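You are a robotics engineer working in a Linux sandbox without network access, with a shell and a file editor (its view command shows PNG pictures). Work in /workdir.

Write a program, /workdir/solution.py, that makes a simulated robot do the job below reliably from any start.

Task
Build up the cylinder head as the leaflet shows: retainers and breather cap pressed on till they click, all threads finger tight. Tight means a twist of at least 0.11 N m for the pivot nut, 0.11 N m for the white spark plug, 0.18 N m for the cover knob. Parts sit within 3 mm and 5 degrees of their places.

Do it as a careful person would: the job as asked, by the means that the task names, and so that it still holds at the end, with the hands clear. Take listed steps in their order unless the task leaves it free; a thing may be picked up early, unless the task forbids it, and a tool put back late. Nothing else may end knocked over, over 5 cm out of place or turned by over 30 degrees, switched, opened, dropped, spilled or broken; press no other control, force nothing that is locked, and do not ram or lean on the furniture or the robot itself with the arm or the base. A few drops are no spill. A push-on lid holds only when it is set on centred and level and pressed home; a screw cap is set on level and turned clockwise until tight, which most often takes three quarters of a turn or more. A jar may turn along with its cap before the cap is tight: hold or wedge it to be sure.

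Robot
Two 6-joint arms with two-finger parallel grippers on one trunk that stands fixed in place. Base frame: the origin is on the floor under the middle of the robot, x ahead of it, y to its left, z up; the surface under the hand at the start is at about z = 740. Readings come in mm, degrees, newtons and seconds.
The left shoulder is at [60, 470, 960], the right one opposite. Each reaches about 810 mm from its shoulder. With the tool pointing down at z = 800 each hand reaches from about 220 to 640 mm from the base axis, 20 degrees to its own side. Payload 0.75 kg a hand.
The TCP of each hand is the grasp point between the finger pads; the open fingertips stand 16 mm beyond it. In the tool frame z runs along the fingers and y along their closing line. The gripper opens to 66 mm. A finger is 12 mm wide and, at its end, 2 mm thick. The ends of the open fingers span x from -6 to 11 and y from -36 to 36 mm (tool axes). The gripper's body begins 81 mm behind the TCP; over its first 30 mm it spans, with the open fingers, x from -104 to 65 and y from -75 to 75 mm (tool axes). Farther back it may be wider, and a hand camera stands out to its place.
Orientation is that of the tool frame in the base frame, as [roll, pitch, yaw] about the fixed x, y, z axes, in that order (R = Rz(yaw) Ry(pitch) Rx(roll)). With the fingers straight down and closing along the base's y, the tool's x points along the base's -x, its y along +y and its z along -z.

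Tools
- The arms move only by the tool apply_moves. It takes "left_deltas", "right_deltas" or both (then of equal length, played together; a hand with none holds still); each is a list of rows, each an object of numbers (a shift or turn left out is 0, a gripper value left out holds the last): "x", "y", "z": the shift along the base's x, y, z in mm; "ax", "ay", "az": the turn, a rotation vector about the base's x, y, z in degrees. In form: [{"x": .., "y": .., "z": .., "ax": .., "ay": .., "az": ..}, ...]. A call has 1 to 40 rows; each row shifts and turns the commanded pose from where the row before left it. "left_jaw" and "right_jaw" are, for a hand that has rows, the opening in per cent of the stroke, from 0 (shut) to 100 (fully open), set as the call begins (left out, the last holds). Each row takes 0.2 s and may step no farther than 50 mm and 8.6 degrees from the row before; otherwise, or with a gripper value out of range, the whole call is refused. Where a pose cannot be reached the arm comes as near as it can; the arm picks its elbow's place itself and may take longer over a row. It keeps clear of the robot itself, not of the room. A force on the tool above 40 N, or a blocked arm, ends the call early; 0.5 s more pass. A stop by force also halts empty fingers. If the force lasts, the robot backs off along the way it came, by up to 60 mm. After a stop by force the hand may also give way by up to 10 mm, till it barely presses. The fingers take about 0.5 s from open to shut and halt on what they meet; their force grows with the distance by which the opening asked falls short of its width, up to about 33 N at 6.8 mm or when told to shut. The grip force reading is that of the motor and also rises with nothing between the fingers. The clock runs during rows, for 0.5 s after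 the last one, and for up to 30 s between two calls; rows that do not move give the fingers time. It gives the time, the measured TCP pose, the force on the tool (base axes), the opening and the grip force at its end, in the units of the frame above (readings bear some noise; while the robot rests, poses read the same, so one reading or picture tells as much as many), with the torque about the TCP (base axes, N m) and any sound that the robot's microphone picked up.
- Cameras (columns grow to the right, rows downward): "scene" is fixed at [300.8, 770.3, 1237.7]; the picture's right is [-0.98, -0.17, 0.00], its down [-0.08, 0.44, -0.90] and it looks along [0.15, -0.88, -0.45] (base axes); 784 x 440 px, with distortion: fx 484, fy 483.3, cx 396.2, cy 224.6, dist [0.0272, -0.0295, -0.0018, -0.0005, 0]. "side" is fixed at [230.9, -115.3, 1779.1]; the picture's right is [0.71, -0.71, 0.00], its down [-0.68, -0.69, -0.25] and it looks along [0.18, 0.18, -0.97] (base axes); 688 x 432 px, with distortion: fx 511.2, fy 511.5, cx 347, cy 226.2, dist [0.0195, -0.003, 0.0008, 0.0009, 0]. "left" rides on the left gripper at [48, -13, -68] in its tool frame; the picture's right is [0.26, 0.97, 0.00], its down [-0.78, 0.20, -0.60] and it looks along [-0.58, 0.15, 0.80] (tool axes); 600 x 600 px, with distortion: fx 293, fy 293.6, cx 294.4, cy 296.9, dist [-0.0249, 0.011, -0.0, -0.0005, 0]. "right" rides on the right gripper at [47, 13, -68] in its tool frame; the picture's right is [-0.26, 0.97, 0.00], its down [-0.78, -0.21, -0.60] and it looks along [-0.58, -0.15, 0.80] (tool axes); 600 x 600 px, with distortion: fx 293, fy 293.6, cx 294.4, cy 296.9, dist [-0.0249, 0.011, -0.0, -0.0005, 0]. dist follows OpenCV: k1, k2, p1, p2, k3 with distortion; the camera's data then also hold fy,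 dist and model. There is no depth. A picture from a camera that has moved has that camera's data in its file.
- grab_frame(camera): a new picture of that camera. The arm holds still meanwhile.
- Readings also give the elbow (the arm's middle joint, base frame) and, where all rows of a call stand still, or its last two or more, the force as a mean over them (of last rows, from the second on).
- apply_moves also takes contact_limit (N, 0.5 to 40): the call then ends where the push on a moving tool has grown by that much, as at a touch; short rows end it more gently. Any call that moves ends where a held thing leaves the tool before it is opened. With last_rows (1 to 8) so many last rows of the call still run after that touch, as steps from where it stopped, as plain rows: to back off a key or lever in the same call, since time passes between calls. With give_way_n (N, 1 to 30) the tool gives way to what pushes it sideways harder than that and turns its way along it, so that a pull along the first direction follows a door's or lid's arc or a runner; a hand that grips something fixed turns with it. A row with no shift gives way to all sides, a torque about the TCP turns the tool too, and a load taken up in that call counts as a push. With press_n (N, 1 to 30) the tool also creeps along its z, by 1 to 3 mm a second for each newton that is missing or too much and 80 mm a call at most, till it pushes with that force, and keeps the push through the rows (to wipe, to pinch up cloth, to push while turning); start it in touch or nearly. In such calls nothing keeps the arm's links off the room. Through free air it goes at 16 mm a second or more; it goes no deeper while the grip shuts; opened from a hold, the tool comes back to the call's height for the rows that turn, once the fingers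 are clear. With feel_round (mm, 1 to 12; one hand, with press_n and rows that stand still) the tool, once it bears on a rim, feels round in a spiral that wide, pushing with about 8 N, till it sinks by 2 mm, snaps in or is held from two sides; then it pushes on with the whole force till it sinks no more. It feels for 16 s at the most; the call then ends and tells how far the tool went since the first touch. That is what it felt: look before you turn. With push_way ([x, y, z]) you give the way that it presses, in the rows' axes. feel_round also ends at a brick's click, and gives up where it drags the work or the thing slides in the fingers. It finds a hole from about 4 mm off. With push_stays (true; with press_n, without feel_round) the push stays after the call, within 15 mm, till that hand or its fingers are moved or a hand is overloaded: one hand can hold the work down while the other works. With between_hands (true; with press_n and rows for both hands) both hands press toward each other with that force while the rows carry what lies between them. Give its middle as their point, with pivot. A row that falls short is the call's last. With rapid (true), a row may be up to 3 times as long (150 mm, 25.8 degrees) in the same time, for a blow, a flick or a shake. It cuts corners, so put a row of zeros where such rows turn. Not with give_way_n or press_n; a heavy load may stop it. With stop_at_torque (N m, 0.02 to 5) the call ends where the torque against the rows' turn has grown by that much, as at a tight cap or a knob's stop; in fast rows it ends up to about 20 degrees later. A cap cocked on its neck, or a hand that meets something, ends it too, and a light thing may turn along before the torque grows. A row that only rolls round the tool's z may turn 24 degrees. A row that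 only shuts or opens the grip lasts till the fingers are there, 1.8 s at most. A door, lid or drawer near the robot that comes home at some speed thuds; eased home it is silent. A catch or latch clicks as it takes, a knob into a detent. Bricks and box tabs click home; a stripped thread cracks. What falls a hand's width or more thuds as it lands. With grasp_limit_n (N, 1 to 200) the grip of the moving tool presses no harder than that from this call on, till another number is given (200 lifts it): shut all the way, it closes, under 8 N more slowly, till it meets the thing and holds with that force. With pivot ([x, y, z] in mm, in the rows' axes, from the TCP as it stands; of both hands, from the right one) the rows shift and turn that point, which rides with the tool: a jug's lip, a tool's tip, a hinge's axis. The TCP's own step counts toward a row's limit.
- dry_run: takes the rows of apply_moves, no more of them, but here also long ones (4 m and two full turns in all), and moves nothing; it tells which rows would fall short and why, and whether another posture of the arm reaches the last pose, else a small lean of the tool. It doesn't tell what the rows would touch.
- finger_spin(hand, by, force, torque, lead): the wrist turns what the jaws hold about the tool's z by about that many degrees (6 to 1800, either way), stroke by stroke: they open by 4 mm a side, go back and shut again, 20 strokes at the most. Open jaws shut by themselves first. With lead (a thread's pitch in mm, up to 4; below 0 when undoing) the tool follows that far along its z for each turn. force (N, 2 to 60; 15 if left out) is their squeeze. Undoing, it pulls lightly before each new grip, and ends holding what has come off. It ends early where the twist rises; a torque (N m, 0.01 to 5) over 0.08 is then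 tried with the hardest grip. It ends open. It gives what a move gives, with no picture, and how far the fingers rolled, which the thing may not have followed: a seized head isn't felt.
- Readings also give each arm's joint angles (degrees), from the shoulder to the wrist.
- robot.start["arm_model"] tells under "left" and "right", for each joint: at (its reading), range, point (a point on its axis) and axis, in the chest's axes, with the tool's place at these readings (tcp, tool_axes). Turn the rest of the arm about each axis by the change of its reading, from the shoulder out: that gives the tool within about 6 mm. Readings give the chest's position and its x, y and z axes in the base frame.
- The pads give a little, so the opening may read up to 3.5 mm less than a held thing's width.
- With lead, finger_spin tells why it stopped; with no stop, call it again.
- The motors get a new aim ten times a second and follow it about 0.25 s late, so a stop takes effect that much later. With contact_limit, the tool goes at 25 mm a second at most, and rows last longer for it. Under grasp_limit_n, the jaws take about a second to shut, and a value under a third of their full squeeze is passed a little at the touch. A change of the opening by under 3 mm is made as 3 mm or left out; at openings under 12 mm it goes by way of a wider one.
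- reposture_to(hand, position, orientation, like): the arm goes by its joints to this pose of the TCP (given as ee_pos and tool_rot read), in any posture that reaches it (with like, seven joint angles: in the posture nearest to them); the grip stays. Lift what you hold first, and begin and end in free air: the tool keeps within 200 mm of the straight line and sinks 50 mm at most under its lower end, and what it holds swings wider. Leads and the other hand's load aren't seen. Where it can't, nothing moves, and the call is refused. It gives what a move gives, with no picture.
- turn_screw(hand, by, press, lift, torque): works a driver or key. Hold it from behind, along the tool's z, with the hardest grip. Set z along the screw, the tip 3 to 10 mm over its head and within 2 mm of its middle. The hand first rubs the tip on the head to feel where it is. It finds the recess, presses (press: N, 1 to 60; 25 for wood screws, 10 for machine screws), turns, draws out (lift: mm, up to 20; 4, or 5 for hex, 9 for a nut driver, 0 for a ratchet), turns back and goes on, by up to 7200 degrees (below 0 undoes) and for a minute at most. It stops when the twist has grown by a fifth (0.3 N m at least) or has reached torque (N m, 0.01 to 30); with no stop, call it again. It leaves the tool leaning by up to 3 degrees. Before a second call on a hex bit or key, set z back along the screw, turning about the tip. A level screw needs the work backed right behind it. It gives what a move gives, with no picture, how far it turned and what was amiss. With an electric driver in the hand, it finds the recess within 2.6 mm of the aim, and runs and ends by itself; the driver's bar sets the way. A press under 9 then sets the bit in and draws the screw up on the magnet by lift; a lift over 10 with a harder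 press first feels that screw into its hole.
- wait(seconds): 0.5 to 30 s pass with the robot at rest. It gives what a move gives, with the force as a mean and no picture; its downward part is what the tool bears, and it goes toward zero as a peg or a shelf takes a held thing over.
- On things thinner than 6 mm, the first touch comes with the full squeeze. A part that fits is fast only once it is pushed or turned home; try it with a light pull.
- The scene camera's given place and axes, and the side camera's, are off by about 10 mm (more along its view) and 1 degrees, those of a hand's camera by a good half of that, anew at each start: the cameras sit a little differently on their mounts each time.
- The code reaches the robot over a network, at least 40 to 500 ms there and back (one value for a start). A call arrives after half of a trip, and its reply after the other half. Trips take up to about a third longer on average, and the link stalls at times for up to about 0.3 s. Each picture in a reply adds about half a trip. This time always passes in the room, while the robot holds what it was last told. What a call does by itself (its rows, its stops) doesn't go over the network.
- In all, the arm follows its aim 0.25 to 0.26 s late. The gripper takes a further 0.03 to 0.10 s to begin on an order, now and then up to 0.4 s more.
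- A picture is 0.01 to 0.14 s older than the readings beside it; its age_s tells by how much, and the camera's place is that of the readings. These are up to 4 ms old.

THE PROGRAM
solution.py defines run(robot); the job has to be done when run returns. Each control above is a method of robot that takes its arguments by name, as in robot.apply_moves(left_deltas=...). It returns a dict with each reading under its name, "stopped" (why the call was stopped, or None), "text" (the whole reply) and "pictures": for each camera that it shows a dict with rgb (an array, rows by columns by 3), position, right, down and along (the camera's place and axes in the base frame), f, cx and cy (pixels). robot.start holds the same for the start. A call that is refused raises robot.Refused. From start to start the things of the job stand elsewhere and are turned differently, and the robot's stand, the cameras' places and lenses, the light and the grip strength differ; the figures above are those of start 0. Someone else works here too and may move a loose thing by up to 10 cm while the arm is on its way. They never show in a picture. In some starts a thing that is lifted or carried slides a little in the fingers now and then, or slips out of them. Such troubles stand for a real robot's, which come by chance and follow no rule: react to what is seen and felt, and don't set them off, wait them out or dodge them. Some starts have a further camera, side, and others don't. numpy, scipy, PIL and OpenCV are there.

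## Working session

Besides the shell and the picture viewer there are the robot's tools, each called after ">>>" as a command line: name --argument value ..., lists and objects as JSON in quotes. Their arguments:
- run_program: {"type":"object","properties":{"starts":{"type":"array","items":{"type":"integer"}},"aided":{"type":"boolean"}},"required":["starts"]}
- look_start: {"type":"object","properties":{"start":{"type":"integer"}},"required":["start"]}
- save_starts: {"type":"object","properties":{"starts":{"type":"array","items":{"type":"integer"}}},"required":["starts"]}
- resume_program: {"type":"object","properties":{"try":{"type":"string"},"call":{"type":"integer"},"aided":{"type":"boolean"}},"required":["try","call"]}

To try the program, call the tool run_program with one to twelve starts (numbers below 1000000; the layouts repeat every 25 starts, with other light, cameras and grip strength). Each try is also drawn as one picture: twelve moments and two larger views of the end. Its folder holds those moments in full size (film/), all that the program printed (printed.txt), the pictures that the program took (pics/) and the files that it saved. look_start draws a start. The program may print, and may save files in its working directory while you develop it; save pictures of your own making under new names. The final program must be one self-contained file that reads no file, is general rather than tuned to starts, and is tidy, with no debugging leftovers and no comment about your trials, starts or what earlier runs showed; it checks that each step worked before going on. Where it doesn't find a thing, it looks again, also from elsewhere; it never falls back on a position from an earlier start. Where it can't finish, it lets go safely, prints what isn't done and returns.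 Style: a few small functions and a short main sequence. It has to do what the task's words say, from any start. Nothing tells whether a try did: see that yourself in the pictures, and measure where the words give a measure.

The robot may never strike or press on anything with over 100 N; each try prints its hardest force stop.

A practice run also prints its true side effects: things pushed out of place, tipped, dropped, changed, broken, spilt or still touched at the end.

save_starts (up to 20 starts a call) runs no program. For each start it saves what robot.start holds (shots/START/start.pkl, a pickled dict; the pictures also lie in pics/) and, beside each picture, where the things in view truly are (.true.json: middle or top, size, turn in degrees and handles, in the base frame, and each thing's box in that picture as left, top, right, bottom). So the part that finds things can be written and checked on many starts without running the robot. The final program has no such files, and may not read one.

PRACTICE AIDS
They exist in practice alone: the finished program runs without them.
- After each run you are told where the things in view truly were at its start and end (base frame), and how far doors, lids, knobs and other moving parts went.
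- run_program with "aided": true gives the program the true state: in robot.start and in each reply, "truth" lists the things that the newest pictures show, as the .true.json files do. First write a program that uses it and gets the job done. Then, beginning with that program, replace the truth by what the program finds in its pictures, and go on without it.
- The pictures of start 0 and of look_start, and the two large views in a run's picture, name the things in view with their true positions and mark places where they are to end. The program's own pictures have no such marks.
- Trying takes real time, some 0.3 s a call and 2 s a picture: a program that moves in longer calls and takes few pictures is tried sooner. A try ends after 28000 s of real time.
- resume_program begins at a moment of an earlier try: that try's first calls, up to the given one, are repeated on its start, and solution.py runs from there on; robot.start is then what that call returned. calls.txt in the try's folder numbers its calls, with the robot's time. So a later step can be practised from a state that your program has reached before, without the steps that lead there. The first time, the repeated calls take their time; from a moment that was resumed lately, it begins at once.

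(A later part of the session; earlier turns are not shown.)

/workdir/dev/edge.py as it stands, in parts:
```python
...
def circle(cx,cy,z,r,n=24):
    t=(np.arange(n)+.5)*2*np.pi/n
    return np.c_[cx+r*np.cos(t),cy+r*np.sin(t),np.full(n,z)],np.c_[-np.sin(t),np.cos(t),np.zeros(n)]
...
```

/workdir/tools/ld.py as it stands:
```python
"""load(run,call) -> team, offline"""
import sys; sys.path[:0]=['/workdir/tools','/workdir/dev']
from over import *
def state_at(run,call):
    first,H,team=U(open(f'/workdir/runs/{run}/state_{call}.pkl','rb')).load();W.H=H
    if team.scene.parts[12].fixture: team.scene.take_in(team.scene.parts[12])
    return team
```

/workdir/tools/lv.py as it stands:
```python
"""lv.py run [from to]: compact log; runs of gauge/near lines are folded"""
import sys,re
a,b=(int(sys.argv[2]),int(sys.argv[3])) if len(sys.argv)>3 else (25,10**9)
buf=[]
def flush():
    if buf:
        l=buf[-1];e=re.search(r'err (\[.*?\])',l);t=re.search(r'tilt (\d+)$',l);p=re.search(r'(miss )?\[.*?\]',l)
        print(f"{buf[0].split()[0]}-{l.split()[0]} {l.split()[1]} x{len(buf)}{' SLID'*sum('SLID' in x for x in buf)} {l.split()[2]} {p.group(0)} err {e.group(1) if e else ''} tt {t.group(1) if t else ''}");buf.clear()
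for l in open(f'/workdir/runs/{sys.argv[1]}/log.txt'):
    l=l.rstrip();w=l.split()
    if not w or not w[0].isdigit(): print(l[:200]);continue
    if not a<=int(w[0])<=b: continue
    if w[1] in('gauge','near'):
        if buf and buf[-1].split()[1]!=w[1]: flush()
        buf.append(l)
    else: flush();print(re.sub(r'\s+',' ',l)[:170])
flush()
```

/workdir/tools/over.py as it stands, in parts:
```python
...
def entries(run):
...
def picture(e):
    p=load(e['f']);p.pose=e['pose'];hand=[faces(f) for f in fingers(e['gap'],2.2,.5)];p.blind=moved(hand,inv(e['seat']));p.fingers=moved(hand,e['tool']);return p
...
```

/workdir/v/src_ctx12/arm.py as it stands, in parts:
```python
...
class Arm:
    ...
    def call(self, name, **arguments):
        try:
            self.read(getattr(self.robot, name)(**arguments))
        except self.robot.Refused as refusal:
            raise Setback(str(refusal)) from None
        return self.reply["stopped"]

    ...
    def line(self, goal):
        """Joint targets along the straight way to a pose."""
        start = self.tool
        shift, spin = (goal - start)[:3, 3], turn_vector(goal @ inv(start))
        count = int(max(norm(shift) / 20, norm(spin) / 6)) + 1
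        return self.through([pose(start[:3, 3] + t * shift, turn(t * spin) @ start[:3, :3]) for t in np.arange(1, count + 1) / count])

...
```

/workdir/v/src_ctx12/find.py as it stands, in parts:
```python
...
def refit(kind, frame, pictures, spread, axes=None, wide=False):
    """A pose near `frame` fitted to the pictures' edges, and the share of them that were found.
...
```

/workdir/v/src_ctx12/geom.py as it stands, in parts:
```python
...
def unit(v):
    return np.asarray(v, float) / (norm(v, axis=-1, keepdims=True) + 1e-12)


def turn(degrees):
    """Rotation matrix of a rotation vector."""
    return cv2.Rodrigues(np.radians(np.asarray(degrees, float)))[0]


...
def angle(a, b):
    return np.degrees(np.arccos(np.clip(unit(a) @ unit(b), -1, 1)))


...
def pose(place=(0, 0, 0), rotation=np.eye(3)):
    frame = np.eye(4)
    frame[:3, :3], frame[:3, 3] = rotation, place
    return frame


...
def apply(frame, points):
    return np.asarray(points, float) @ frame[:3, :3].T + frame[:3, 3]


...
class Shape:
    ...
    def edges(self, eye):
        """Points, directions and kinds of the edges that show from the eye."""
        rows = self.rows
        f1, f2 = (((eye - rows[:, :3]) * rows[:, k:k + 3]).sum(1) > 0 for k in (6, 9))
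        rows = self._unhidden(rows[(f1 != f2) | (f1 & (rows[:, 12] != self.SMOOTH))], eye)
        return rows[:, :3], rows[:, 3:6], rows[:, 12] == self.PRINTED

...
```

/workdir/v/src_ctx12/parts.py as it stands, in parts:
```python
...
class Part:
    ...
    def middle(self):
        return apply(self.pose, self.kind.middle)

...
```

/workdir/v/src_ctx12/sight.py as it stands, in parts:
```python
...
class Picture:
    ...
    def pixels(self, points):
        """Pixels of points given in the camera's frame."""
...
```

View /workdir/v/a.png

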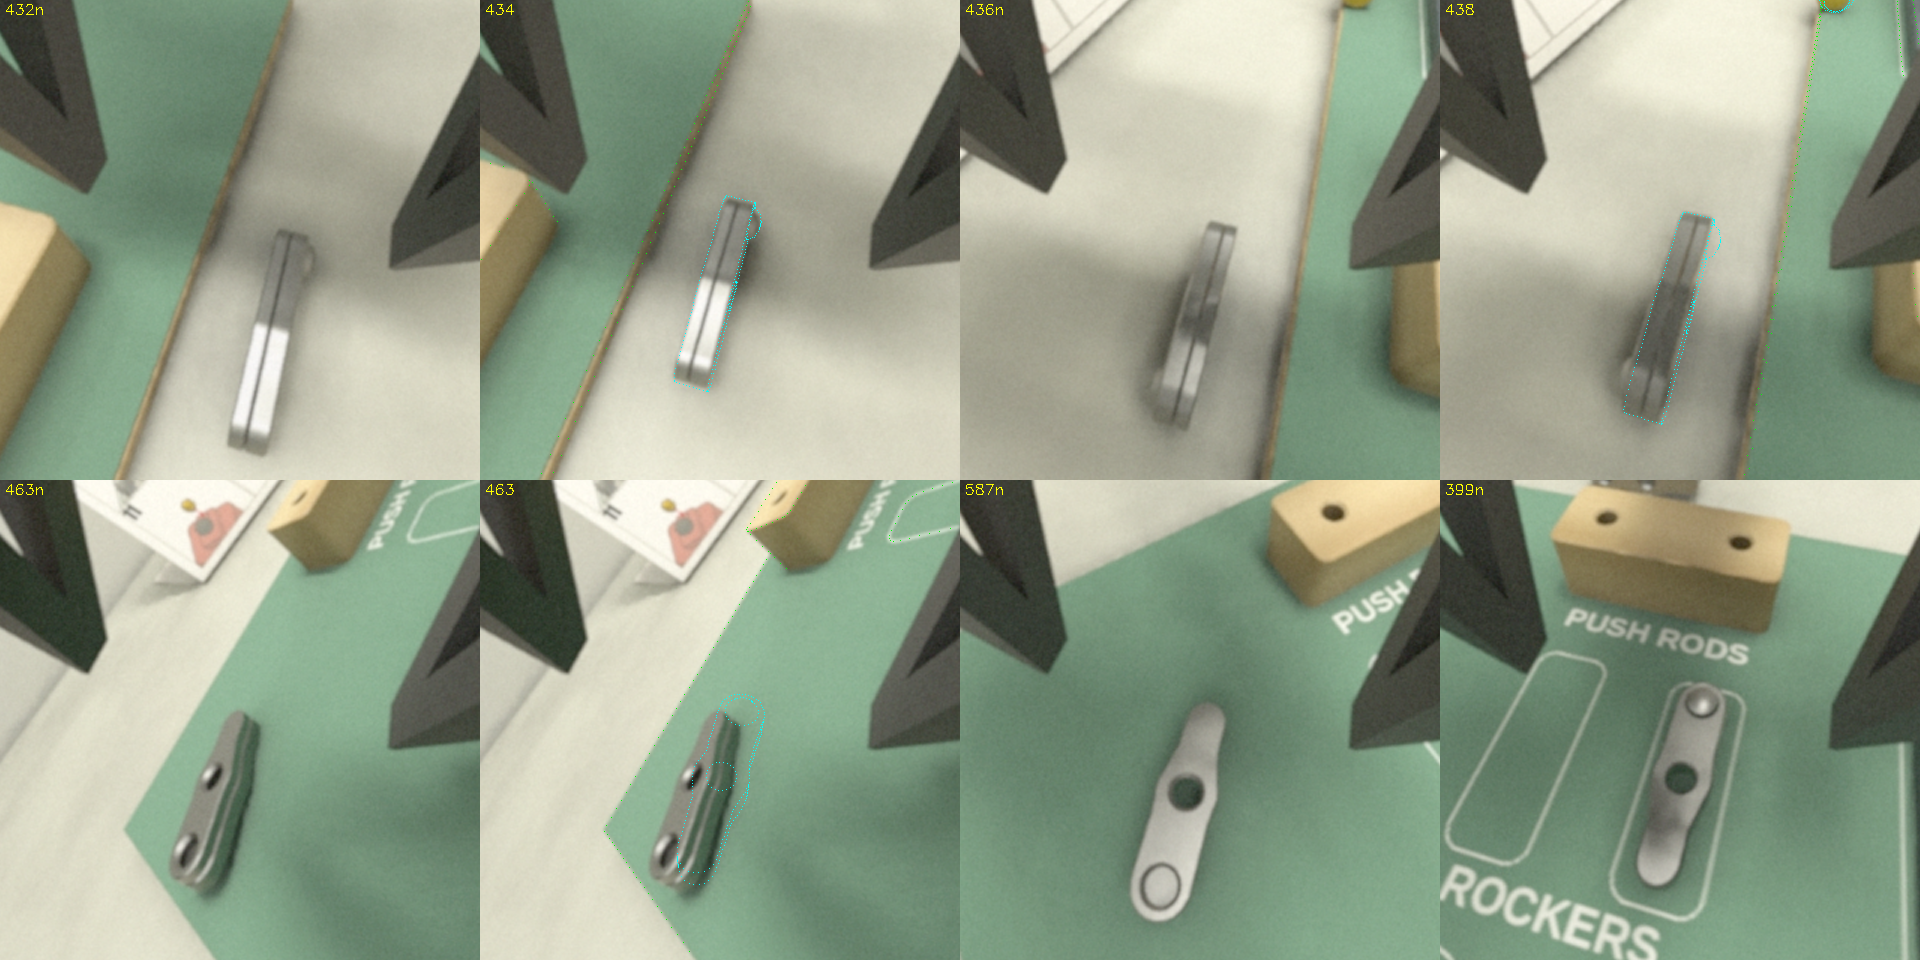

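```bash
cd /workdir; python3 tools/lv.py 026_start98 1203 1290 | cut -c1-150 | grep -v "weak look" | head -36; echo; python3 tools/lv.py 026_start77 664 768 | cut -c1-150 | grep -v "weak look" | head -50; echo;  python3 tools/lv.py 026_start86 407 541 | cut -c1-150 | grep -v "weak look\|twist" | head -50
```

```text
1203 tight [-54. -0.4 81.1] tilt 0.3 yaw 109 0.61 True |true [-54. -1. 120.] err [-0.1 0.8 0.1] yaw 118 tilt 0
1203 == gasket#11 placed=False t=1659 real=3515 cpu=274
1203 plan gasket left cost 19 lean 18 w 9 gap 24.924574493485643 final True tilt 18
1205 confirm [ -75.3 -165.9 8. ] tilt 0.1 yaw 0 0.41 |true [ -73. -166. 10.] err [-2.3 0.1 0. ] yaw 1 tilt 0
1207-1215 near x5 0.87 miss [-1.2 -0.3 -0.8] err [-4.5  1.2 -0.1] tt 0
1218-1228 gauge x6 0.75 [ 19.9  -0.5 106.4] err [-2.1 -2.5 -1.6] tt 2
1231 inspect 0.71 False [ 21. 1.1 104.7] tilt 4.6 yaw -2 |true [ 21. 0. 105.] err [0.2 1.1 1.6] yaw -1 tilt 5
1231 !! SETBACK gasket the gasket does not sit right F [0.8, -0.4, -3.8] T [-0.06, -0.1, -0.08] gap 14.0
1233 == gasket#11 placed=False t=1699 real=3596 cpu=282
1233 plan gasket left cost 19 lean 18 w 9 gap 16.895040208316836 final True tilt 23
1236 confirm [ 20.8 1.3 104.6] tilt 5.1 yaw -1 0.41 |true [ 21. 0. 105.] err [0. 1.3 1.6] yaw -1 tilt 5
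1238-1246 near x5 0.69 miss [-0.3 -0.3  0.1] err [0.3 1.6 1.5] tt 5
1247 !! SETBACK gasket the fingers did not close on the gasket F [-3.6, 3.6, 0.0] T [0.05, 0.03, -0.14] gap 0.0
1249 == gasket#11 placed=False t=1720 real=3632 cpu=288
1249 plan gasket left cost 22 lean 18 w 9 gap 16.895040208316836 final True tilt 21
1252 confirm [17.7 0.9 99.7] tilt 1.0 yaw -1 0.41 |true [ 18. -1. 100.] err [-0.3 2. 1.7] yaw 0 tilt 0
1254-1262 near x5 0.69 miss [-0.7  2.5 -1.4] err [-0.1  2.9  1.6] tt 0
1264 !! SETBACK gasket the fingers did not close on the gasket F [-0.6, -0.5, 2.4] T [-0.1, -0.11, -0.04] gap 0.0
1266 == gasket#11 placed=False t=1740 real=3694 cpu=293
1266 plan gasket left cost 19 lean 18 w 9 gap 16.895040208316836 final True tilt 19
1269 confirm [17.3 1.2 99.7] tilt 0.4 yaw -0 0.41 |true [ 18. -0.3 100. ] err [-0.7 1.5 1.7] yaw 1 tilt 0
1271-1279 near x5 0.63 miss [-3.  -2.  -4.3] err [-0.3  2.   1.6] tt 0
1281 !! SETBACK gasket the fingers did not close on the gasket F [-4.2, 5.5, 8.0] T [0.04, -0.08, -0.01] gap 0.0
1284 == gasket#11 placed=False t=1761 real=3759 cpu=298
1284 plan gasket left cost 24 lean 18 w 9 gap 16.895040208316836 final True tilt 20
1288 confirm [17.3 1.3 99.6] tilt 0.3 yaw -0 0.41 |true [ 18. -0.3 100. ] err [-0.7 1.6 1.6] yaw 1 tilt 0
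1290-1290 near x1 0.69 miss [2.3 1.3 4.9] err [-0.5  1.   1.6] tt 0

664 tight [-54.7 -0.1 81.5] tilt 0.4 yaw 88 0.72 True |true [-54. 0. 120.] err [-0.5 -0.1 0.5] yaw 151 tilt 0
664 == gasket#11 placed=False t=1004 real=2188 cpu=147
664 plan gasket right cost 12 lean -9 w 9 gap 18.86309994544018 final True tilt 9
666 confirm [ -74.8 -165.7 8. ] tilt 0.0 yaw 180 0.43 |true [ -73. -163. 10.] err [-1.8 -2.7 0. ] yaw 0 tilt 0
668-674 near x4 0.68 miss [-0.2 -0.1  0.3] err [-1.8 -1.9  0. ] tt 0
675 !! SETBACK gasket the fingers did not close on the gasket F [3.3, 1.7, -2.0] T [-0.03, 0.12, -0.08] gap 0.0
677 == gasket#11 placed=False t=1023 real=2219 cpu=151
677 plan gasket right cost 11 lean -9 w 9 gap 20.141686021817023 final True tilt 9
680 confirm [ -72.9 -174. 8. ] tilt 0.0 yaw 4 0.44 |true [ -71. -172. 10.] err [-1.9 -2. 0. ] yaw 4 tilt 0
680 plan gasket right cost 11 lean -9 w 9 gap 25.141686021817023 final True tilt 9
682 confirm [ -73. -174.1 8. ] tilt 0.0 yaw -176 0.43 |true [ -71. -172. 10.] err [-2. -2.1 0. ] yaw 4 tilt 0
684-688 near x3 0.72 miss [-0.6  0.4  0.8] err [-2.3 -1.8  0. ] tt 0
691 !! SETBACK gasket stopped in row 2 (right hand): the held thing left the tool; the commanded pose is now the measured one F [-1.4, -0.1, -0.3] T [
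692 == gasket#11 placed=False t=1042 real=2254 cpu=157
693 == gasket#11 placed=False t=1043 real=2255 cpu=157
699 search
699 gasket [ -72.4 -175.9 7.9] tilt 0.0 yaw -175 0.45
699 == gasket#11 placed=False t=1052 real=2272 cpu=163
699 plan gasket right cost 14 lean -9 w 9 gap 20.141686021817023 final True tilt 9
701 confirm [ -72.4 -176.3 8. ] tilt 0.0 yaw 5 0.43 |true [ -71. -174. 10.] err [-1.4 -2.3 0. ] yaw 5 tilt 0
703-707 near x3 0.74 miss [-1.4  0.7 -0.4] err [-1.9 -2.2  0. ] tt 0
708 !! SETBACK gasket the fingers did not close on the gasket F [0.8, -1.0, -4.5] T [0.07, -0.05, 0.03] gap 0.0
710 == gasket#11 placed=False t=1068 real=2294 cpu=166
710 plan gasket right cost 17 lean -9 w 9 gap 20.122508682042465 final True tilt 8
713 confirm [ -76.2 -181.4 8. ] tilt 0.0 yaw -176 0.42 |true [ -74. -179. 10.] err [-2.2 -2.4 0. ] yaw 4 tilt 0
715-717 near x2 0.70 miss [ 0.8 -1.   0.3] err [-1.9 -2.4  0. ] tt 0
720-726 gauge x4 0.72 [ 18.6   0.7 155.4] err [-1.4 -1.3  0.4] tt 1
728-732 gauge x3 0.66 [ 19.6   0.8 110.4] err [-1.4 -2.2  1.4] tt 0
736 inspect 0.77 False [ 18.8 0.8 104.2] tilt 2.7 yaw -1 |true [ 21. 2. 107.] err [-2.1 -1.2 -0.8] yaw 179 tilt 7
736 !! SETBACK gasket the gasket does not sit right F [0.4, 1.5, -4.8] T [0.09, -0.07, -0.04] gap 15.3
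737 == gasket#11 placed=False t=1104 real=2354 cpu=174
737 plan gasket right cost 24 lean 18 w 9 gap 17.79914694628981 final True tilt 18
740 confirm [ 20.9 1.2 104.4] tilt 6.6 yaw -1 0.42 |true [ 21. 2. 107.] err [ 0. -0.6 -0.6] yaw 179 tilt 7
742-750 near x5 0.80 miss [ 1.7  0.2 -1.5] err [ 0.2 -0.1 -0.5] tt 7
754-764 gauge x6 SLID 0.64 [ 18.7  -0.1 108. ] err [-2.3 -1.1  1. ] tt 0
768 inspect 0.70 True [17.7 0.5 99. ] tilt 0.7 yaw -0 |true [ 21. 0. 105.] err [-3.3 0.5 -4. ] yaw -180 tilt 5
768 == cover#12 placed=False t=1136 real=2424 cpu=182
768 plan cover right cost 5 lean 9 w 35 gap 65.92043938695234 final True tilt 9

407 tight [ 18.3 -20.1 136.8] tilt 0.5 yaw 73 0.83 True |true [ 18. -20. 145.] err [ 0.3 -0.1 -1.9] yaw 143 tilt 0
407 == plug#10 placed=False t=828 real=1573 cpu=102
407 plan plug right cost 25 lean -63 w 11.5 gap 23.72343348101939 final True tilt 43
409 confirm [129.9 24.5 5.6] tilt 95.9 yaw 21 0.27 |true [145. -8. 0.] err [ 0.6 -2.9 1.6] yaw 128 tilt 98
409 plan plug right cost 23 lean -72 w 11.5 gap 23.5862410911547 final True tilt 28
411 confirm [129.7 25.9 5.7] tilt 96.0 yaw 21 0.30 |true [145. -8. 0.] err [ 0.6 -1.5 1.6] yaw 128 tilt 98
413-417 near x3 0.78 miss [-0.7 -0.7 -0.1] err [-0.1 -3.9  1.5] tt 98
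418 !! SETBACK plug the fingers did not close on the spark plug F [0.1, 0.3, 1.2] T [0.05, 0.1, -0.08] gap 0.0
421 == plug#10 placed=False t=855 real=1607 cpu=107
421 plan plug right cost 23 lean -72 w 11.5 gap 23.5862410911547 final True tilt 29
424 confirm [130.2 27.2 4.5] tilt 94.0 yaw 23 0.30 |true [147. -6. 0.] err [-0.2 -1.9 1.7] yaw 126 tilt 96
426-430 near x3 0.77 miss [-0.6  0.4  0.9] err [-0.5 -2.8  1.7] tt 96
431 !! SETBACK plug the fingers did not close on the spark plug F [-4.4, -1.7, 3.8] T [0.06, 0.03, -0.12] gap 0.0
433 == plug#10 placed=False t=873 real=1630 cpu=110
433 plan plug right cost 29 lean -54 w 11.5 gap 23.723433481019384 final True tilt 49
436 confirm [131.9 34.1 3. ] tilt 92.2 yaw 27 0.28 |true [151. -1. 0.] err [-1.8 0.2 1.5] yaw 136 tilt 98
436 plan plug right cost 27 lean -54 w 11.5 gap 23.60439754405393 final True tilt 49
438 confirm [131.4 29.1 6.2] tilt 96.9 yaw 26 0.24 |true [151. -1. 0.] err [-0.2 -3.3 1.5] yaw 136 tilt 98
438 plan plug right cost 29 lean -63 w 11.5 gap 23.72343348101939 final True tilt 45
440 confirm [168.8 -73. 1.2] tilt 91.1 yaw 178 0.24 |true [151. -1. 0.] err [ 19.3 -33. 0.4] yaw 136 tilt 98
440 plan plug right cost 70 lean 117 w 13.2 gap 20.29251778941319 final False tilt 38
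442 confirm [131.2 29.2 6.2] tilt 96.9 yaw 26 0.30 |true [151. -1. 0.] err [-0.3 -3.2 1.5] yaw 136 tilt 98
442 !! SETBACK plug it is unclear how the spark plug lies F [9.4, 1.4, -4.3] T [0.07, 0.08, 0.09] gap 66.1
443 == plug#10 placed=False t=900 real=1670 cpu=122
443 plan plug right cost 28 lean -81 w 11.5 gap 28.869112958230595 final True tilt 22
445 confirm [131.8 31.3 5.8] tilt 96.2 yaw 27 0.24 |true [151. -1. 0.] err [ 0.7 -0.9 1.6] yaw 136 tilt 98
447-449 near x2 0.76 miss [ 0.9 -0.8  0.3] err [-0.1 -2.   1.5] tt 98
452-460 gauge x5 0.67 [-55.9   2.6  86.6] err [-1.7  2.5  1.6] tt 0
464 inspect 0.72 True [-54.1 0.2 85. ] tilt 0.3 yaw 105 |true [-54. 0. 124.] err [ 0.1 0.3 -0. ] yaw 45 tilt 0
464 == plug#10 placed=True t=938 real=1742 cpu=129
464 stroke right 240 lean 0 [ 43.3 16.3 104.9 0.4 58.8 -76.2] [ 42.7 15.6 106. 0.4 58.4 163.2]
491 snug [-54.9 -0. 112.9] roll -32.6 F [-6.5, -6.5, 0.9] T [0.07, -0.09, 0.24] gap 19.8 |true [-54. 0. 120.] err [-0.2 -0. 0.4] yaw 45 tilt 0
494 tight [-54. -0.2 80.9] tilt 0.1 yaw 106 0.78 True |true [-54. 0. 120.] err [-0. -0.3 -0.1] yaw 45 tilt 0
494 == gasket#11 placed=False t=1027 real=1912 cpu=131
494 plan gasket right cost 12 lean -9 w 9 gap 23.86309994544018 final True tilt 9
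496 confirm [ -74.9 -165.7 8. ] tilt 0.0 yaw -0 0.46 |true [ -75. -166. 10.] err [0.1 0.3 0. ] yaw 0 tilt 0
498-500 near x2 0.68 miss [-0.7  1.  -0.9] err [0.3 1.6 0. ] tt 0
501 !! SETBACK gasket the fingers did not close on the gasket F [0.1, -0.5, 2.5] T [0.06, 0.05, -0.14] gap 0.0
503 == gasket#11 placed=False t=1046 real=1938 cpu=134
503 plan gasket right cost 11 lean -9 w 9 gap 25.141686021817023 final True tilt 9
506 confirm [ -72.8 -165.6 8. ] tilt 0.0 yaw 1 0.44 |true [ -73. -166. 10.] err [0.2 0.4 0. ] yaw 1 tilt 0
508-516 near x5 0.90 miss [-0.8 -0.2 -3. ] err [ 0.4 -0.7  0. ] tt 0
520-538 gauge x10 0.78 [ 18.2   1.  104.2] err [-0.8  2.  -3.8] tt 3
541 inspect 0.75 True [18. 0.3 98.6] tilt 0.5 yaw -180 |true [ 18. 0. 100.] err [0. 0.3 0.6] yaw 0 tilt 0
541 == cover#12 placed=False t=1100 real=2046 cpu=142
541 plan cover right cost 7 lean 9 w 35 gap 60.92043938695234 final True tilt 9
```

```bash
cd /workdir; python3 tools/over.py 026_start86 300 1.6 4 417 424n 430 449 500 506n 516 026_start77:674; grep -a "^41[3-8] \|^42[6-9] \|^43[01] " runs/026_start86/log.txt | cut -c1-150; sed -n '415,421p' runs/026_start86/calls.txt | cut -c1-250
```

```text
413   near 0.78 miss [-1.1 -1.3  1.7] |true [145.  -8.   0.] err [ 0.  -3.1  1.6] yaw 128 tilt 98
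415   near 0.75 miss [-0.2 -1.9 -1. ] |true [145.  -8.   0.] err [-0.1 -3.8  1.6] yaw 128 tilt 98
417   near 0.78 miss [-0.7 -0.7 -0.1] |true [145.  -8.   0.] err [-0.1 -3.9  1.5] yaw 128 tilt 98
418 !! SETBACK plug the fingers did not close on the spark plug F [0.1, 0.3, 1.2] T [0.05, 0.1, -0.08] gap 0.0  
426   near 0.79 miss [ 1.  -0.2 -1.8] |true [147.  -6.   0.] err [-0.4 -2.5  1.7] yaw 126 tilt 96
428   near 0.74 miss [-0.2 -0.9 -1.6] |true [147.  -6.   0.] err [-0.5 -2.8  1.7] yaw 126 tilt 96
430   near 0.77 miss [-0.6  0.4  0.9] |true [147.  -6.   0.] err [-0.5 -2.8  1.7] yaw 126 tilt 96
431 !! SETBACK plug the fingers did not close on the spark plug F [-4.4, -1.7, 3.8] T [0.06, 0.03, -0.12] gap 0.0  
415 846.4 s grab_frame
416 848.3 s apply_moves
417 848.8 s grab_frame
418 850.9 s apply_moves
419 852.2 s apply_moves
420 853.9 s apply_moves
421 855.1 s reposture_to
```

View /workdir/v/a.png

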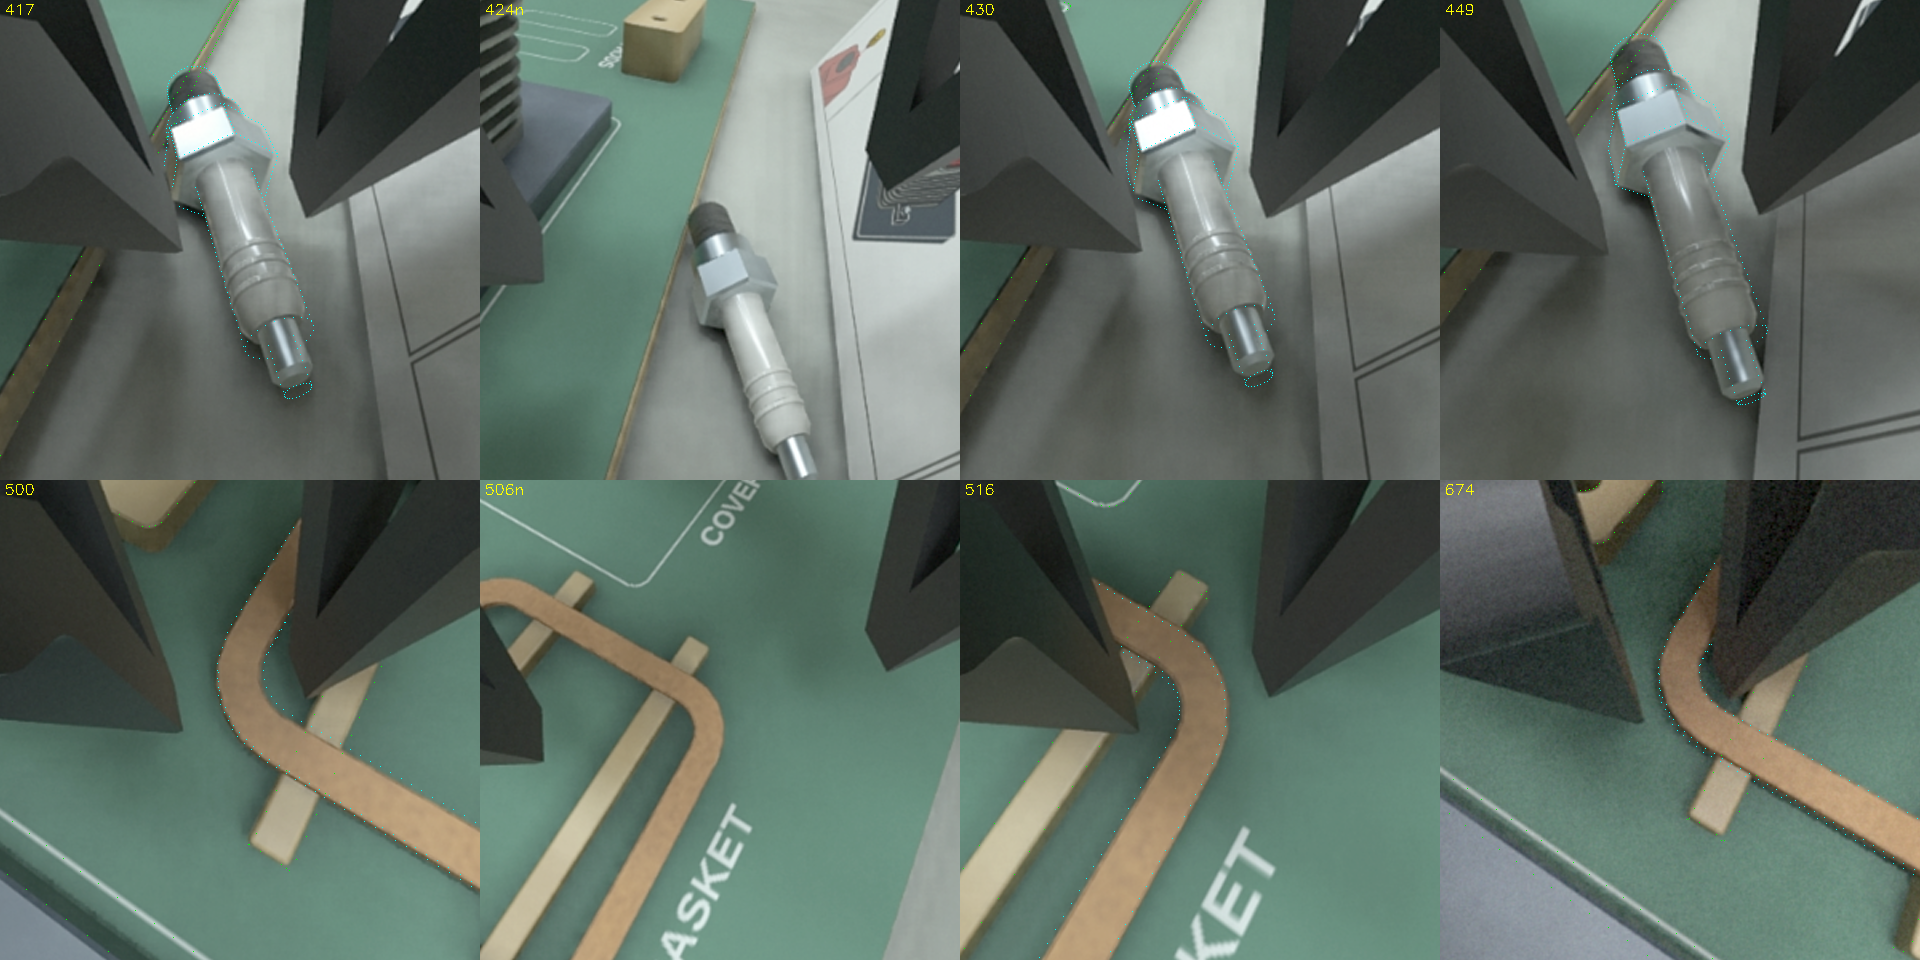

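```bash
cd /workdir; cat > tools/side.py <<'EOF'
"""side.py kind x,y,z[,yaw] scale run:call...: resample pictures on the vertical plane through a standing part, model drawn"""
import sys; sys.path[:0]=['/workdir/tools']
from ld import *
k=globals()[sys.argv[1]];v=[float(a) for a in sys.argv[2].split(',')]+[0];F=pose(v[:3],turn(v[3]*Z));sc=float(sys.argv[3]);ims=[];EE={}
for a in sys.argv[4:]:
    if ':' in a: run,a=a.split(':')
    E=EE[run]=EE.get(run) or entries(run);e=E[int(a)];p=picture(e);p.blind=[]
    mid=apply(F,k.middle);d=unit(mid-p.pose[:3,3]);r=unit(np.cross(d,Z));u=np.cross(r,d);H=k.size/2+4;Wd=min(H,k.breadth/2+8) if k.turns>2 else H
    g=np.mgrid[H:-H:-1/sc,-Wd:Wd:1/sc];P=mid+g[0][...,None]*u+g[1][...,None]*r
    im=cv2.remap((255*(p.rgb[:,:,::-1]/255.)**.7).astype(np.uint8),np.float32(p.pixels(apply(inv(p.pose),P))),None,cv2.INTER_CUBIC)
    G=refit(k,F,[p],(.5,.5,1,.3,.3,30 if k.turns>2 else 2),wide=True)[0] if k.turns<7 else F
    pts=apply(G,k.shape.edges(apply(inv(G),p.pose[:3,3]))[0]);ray=pts-p.pose[:3,3];q=p.pose[:3,3]+ray*((mid-p.pose[:3,3])@d/(ray@d))[:,None]-mid
    for a_,b_ in zip(q@r,q@u): cv2.circle(im,(int((a_+Wd)*sc),int((H-b_)*sc)),1,(0,0,255),-1)
    cv2.putText(im,f'{a} el{angle(d,-Z):.0f} d{norm(mid-p.pose[:3,3]):.0f}',(4,14),0,.5,(0,255,255));ims.append(im);print(a,G[:3,3])
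cv2.imwrite('/workdir/v/a.png',np.hstack(ims))
EOF
grep -a "gauge" runs/026_start86/log.txt | awk '$1>515 && $1<540' | head -2 | cut -c1-170;  python3 tools/side.py PLUG -54.2,0,81.4,105 9 026_start86:494 522 541 554 026_start77:722 768
```

```text
520   gauge 0.76  [ -66.3 -163.9   46.2] tilt 7.4 yaw 180 dhold [-0. -0.  0.] [0. 0. 0.] gap 9.5 |true [ -66. -166.   49.] err [-0.4  1.9 -0.8] yaw 0 tilt 2
522   gauge 0.79  [ 19.5   2.9 165.6] tilt 0.1 yaw 180 dhold [-0.1  0.2 -0.1] [ 0.1  0.  -0.2] gap 9.5 |true [ 20.   1. 169.] err [-0.5  1.9 -1.4] yaw 0 tilt 5
494 [-54.1  -0.3  81.4]
522 [-54.1   0.2  81.4]
541 [-54.    0.4  81.3]
554 [-54.2  -0.   81.4]
722 [-55.9  -1.2  82.6]
768 [-55.   -1.4  81.4]
```

View /workdir/v/a.png

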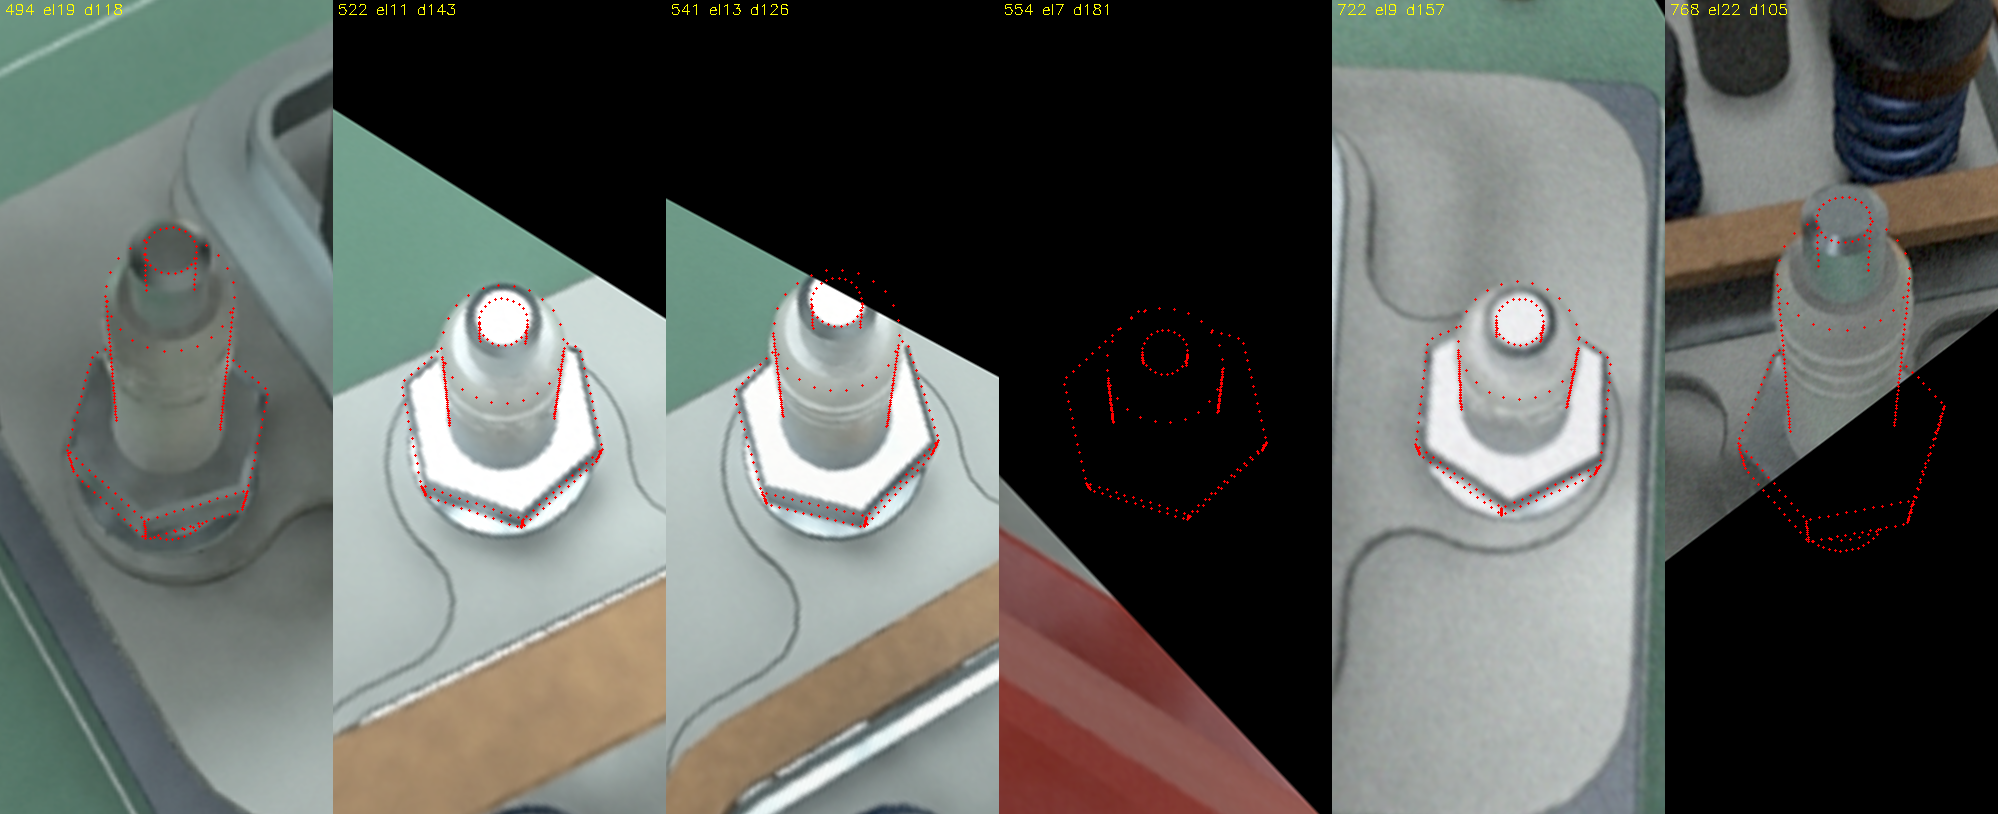

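```bash
cd /workdir; cat > tools/prof.py <<'EOF'
"""prof.py kind scale run:call...: resample pictures on the plane through a part's axis that faces the camera, with a mm scale"""
import sys; sys.path[:0]=['/workdir/tools']
from ld import *
k=globals()[sys.argv[1]];sc=float(sys.argv[2]);ims=[];EE={}
for a in sys.argv[3:]:
    if ':' in a: run,a=a.split(':')
    E=EE[run]=EE.get(run) or entries(run);e=E[int(a)];p=picture(e)
    F=e['tool']@e['hold'] if e['held']==k.name else min((f for n,f in e['parts'] if n==k.name),key=lambda f:norm(f[:3,3]-p.pose[:3,3]))
    mid=apply(F,k.middle);d=unit(mid-p.pose[:3,3]);u=F[:3,2];r=unit(np.cross(d,u));H=k.middle[2]+5;Wd=k.breadth/2+6 if k.size<60 else 16
    g=np.mgrid[H:-H:-1/sc,-Wd:Wd:1/sc];P=mid+g[0][...,None]*u+g[1][...,None]*r
    im=cv2.remap((255*(p.rgb[:,:,::-1]/255.)**.7).astype(np.uint8),np.float32(p.pixels(apply(inv(p.pose),P))),None,cv2.INTER_CUBIC)
    pts=apply(F,k.shape.edges(apply(inv(F),p.pose[:3,3]))[0]);ray=pts-p.pose[:3,3];n=np.cross(u,r);q=p.pose[:3,3]+ray*((mid-p.pose[:3,3])@n/(ray@n))[:,None]-mid
    for a_,b_ in zip(q@r,q@u): cv2.circle(im,(int((a_+Wd)*sc),int((H-b_)*sc)),0,(0,0,255),-1)
    for z in range(0,int(2*H),5): y=int((H+k.middle[2]-z)*sc);cv2.line(im,(0,y),(8,y),(0,255,255));cv2.putText(im,str(z),(9,y+4),0,.35,(0,255,255))
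    cv2.putText(im,f'{a} a{angle(d,u):.0f} d{norm(mid-p.pose[:3,3]):.0f}',(34,14),0,.5,(0,255,255));ims.append(im)
cv2.imwrite('/workdir/v/a.png',np.hstack(ims))
EOF
python3 tools/prof.py PLUG 10 026_start86:411 424 442 454 026_start77:519 524
```

```text
Traceback (most recent call last):
  File "/workdir/tools/prof.py", line 7, in <module>
    E=EE[run]=EE.get(run) or entries(run);e=E[int(a)];p=picture(e)
                                            ~^^^^^^^^
KeyError: 524
```

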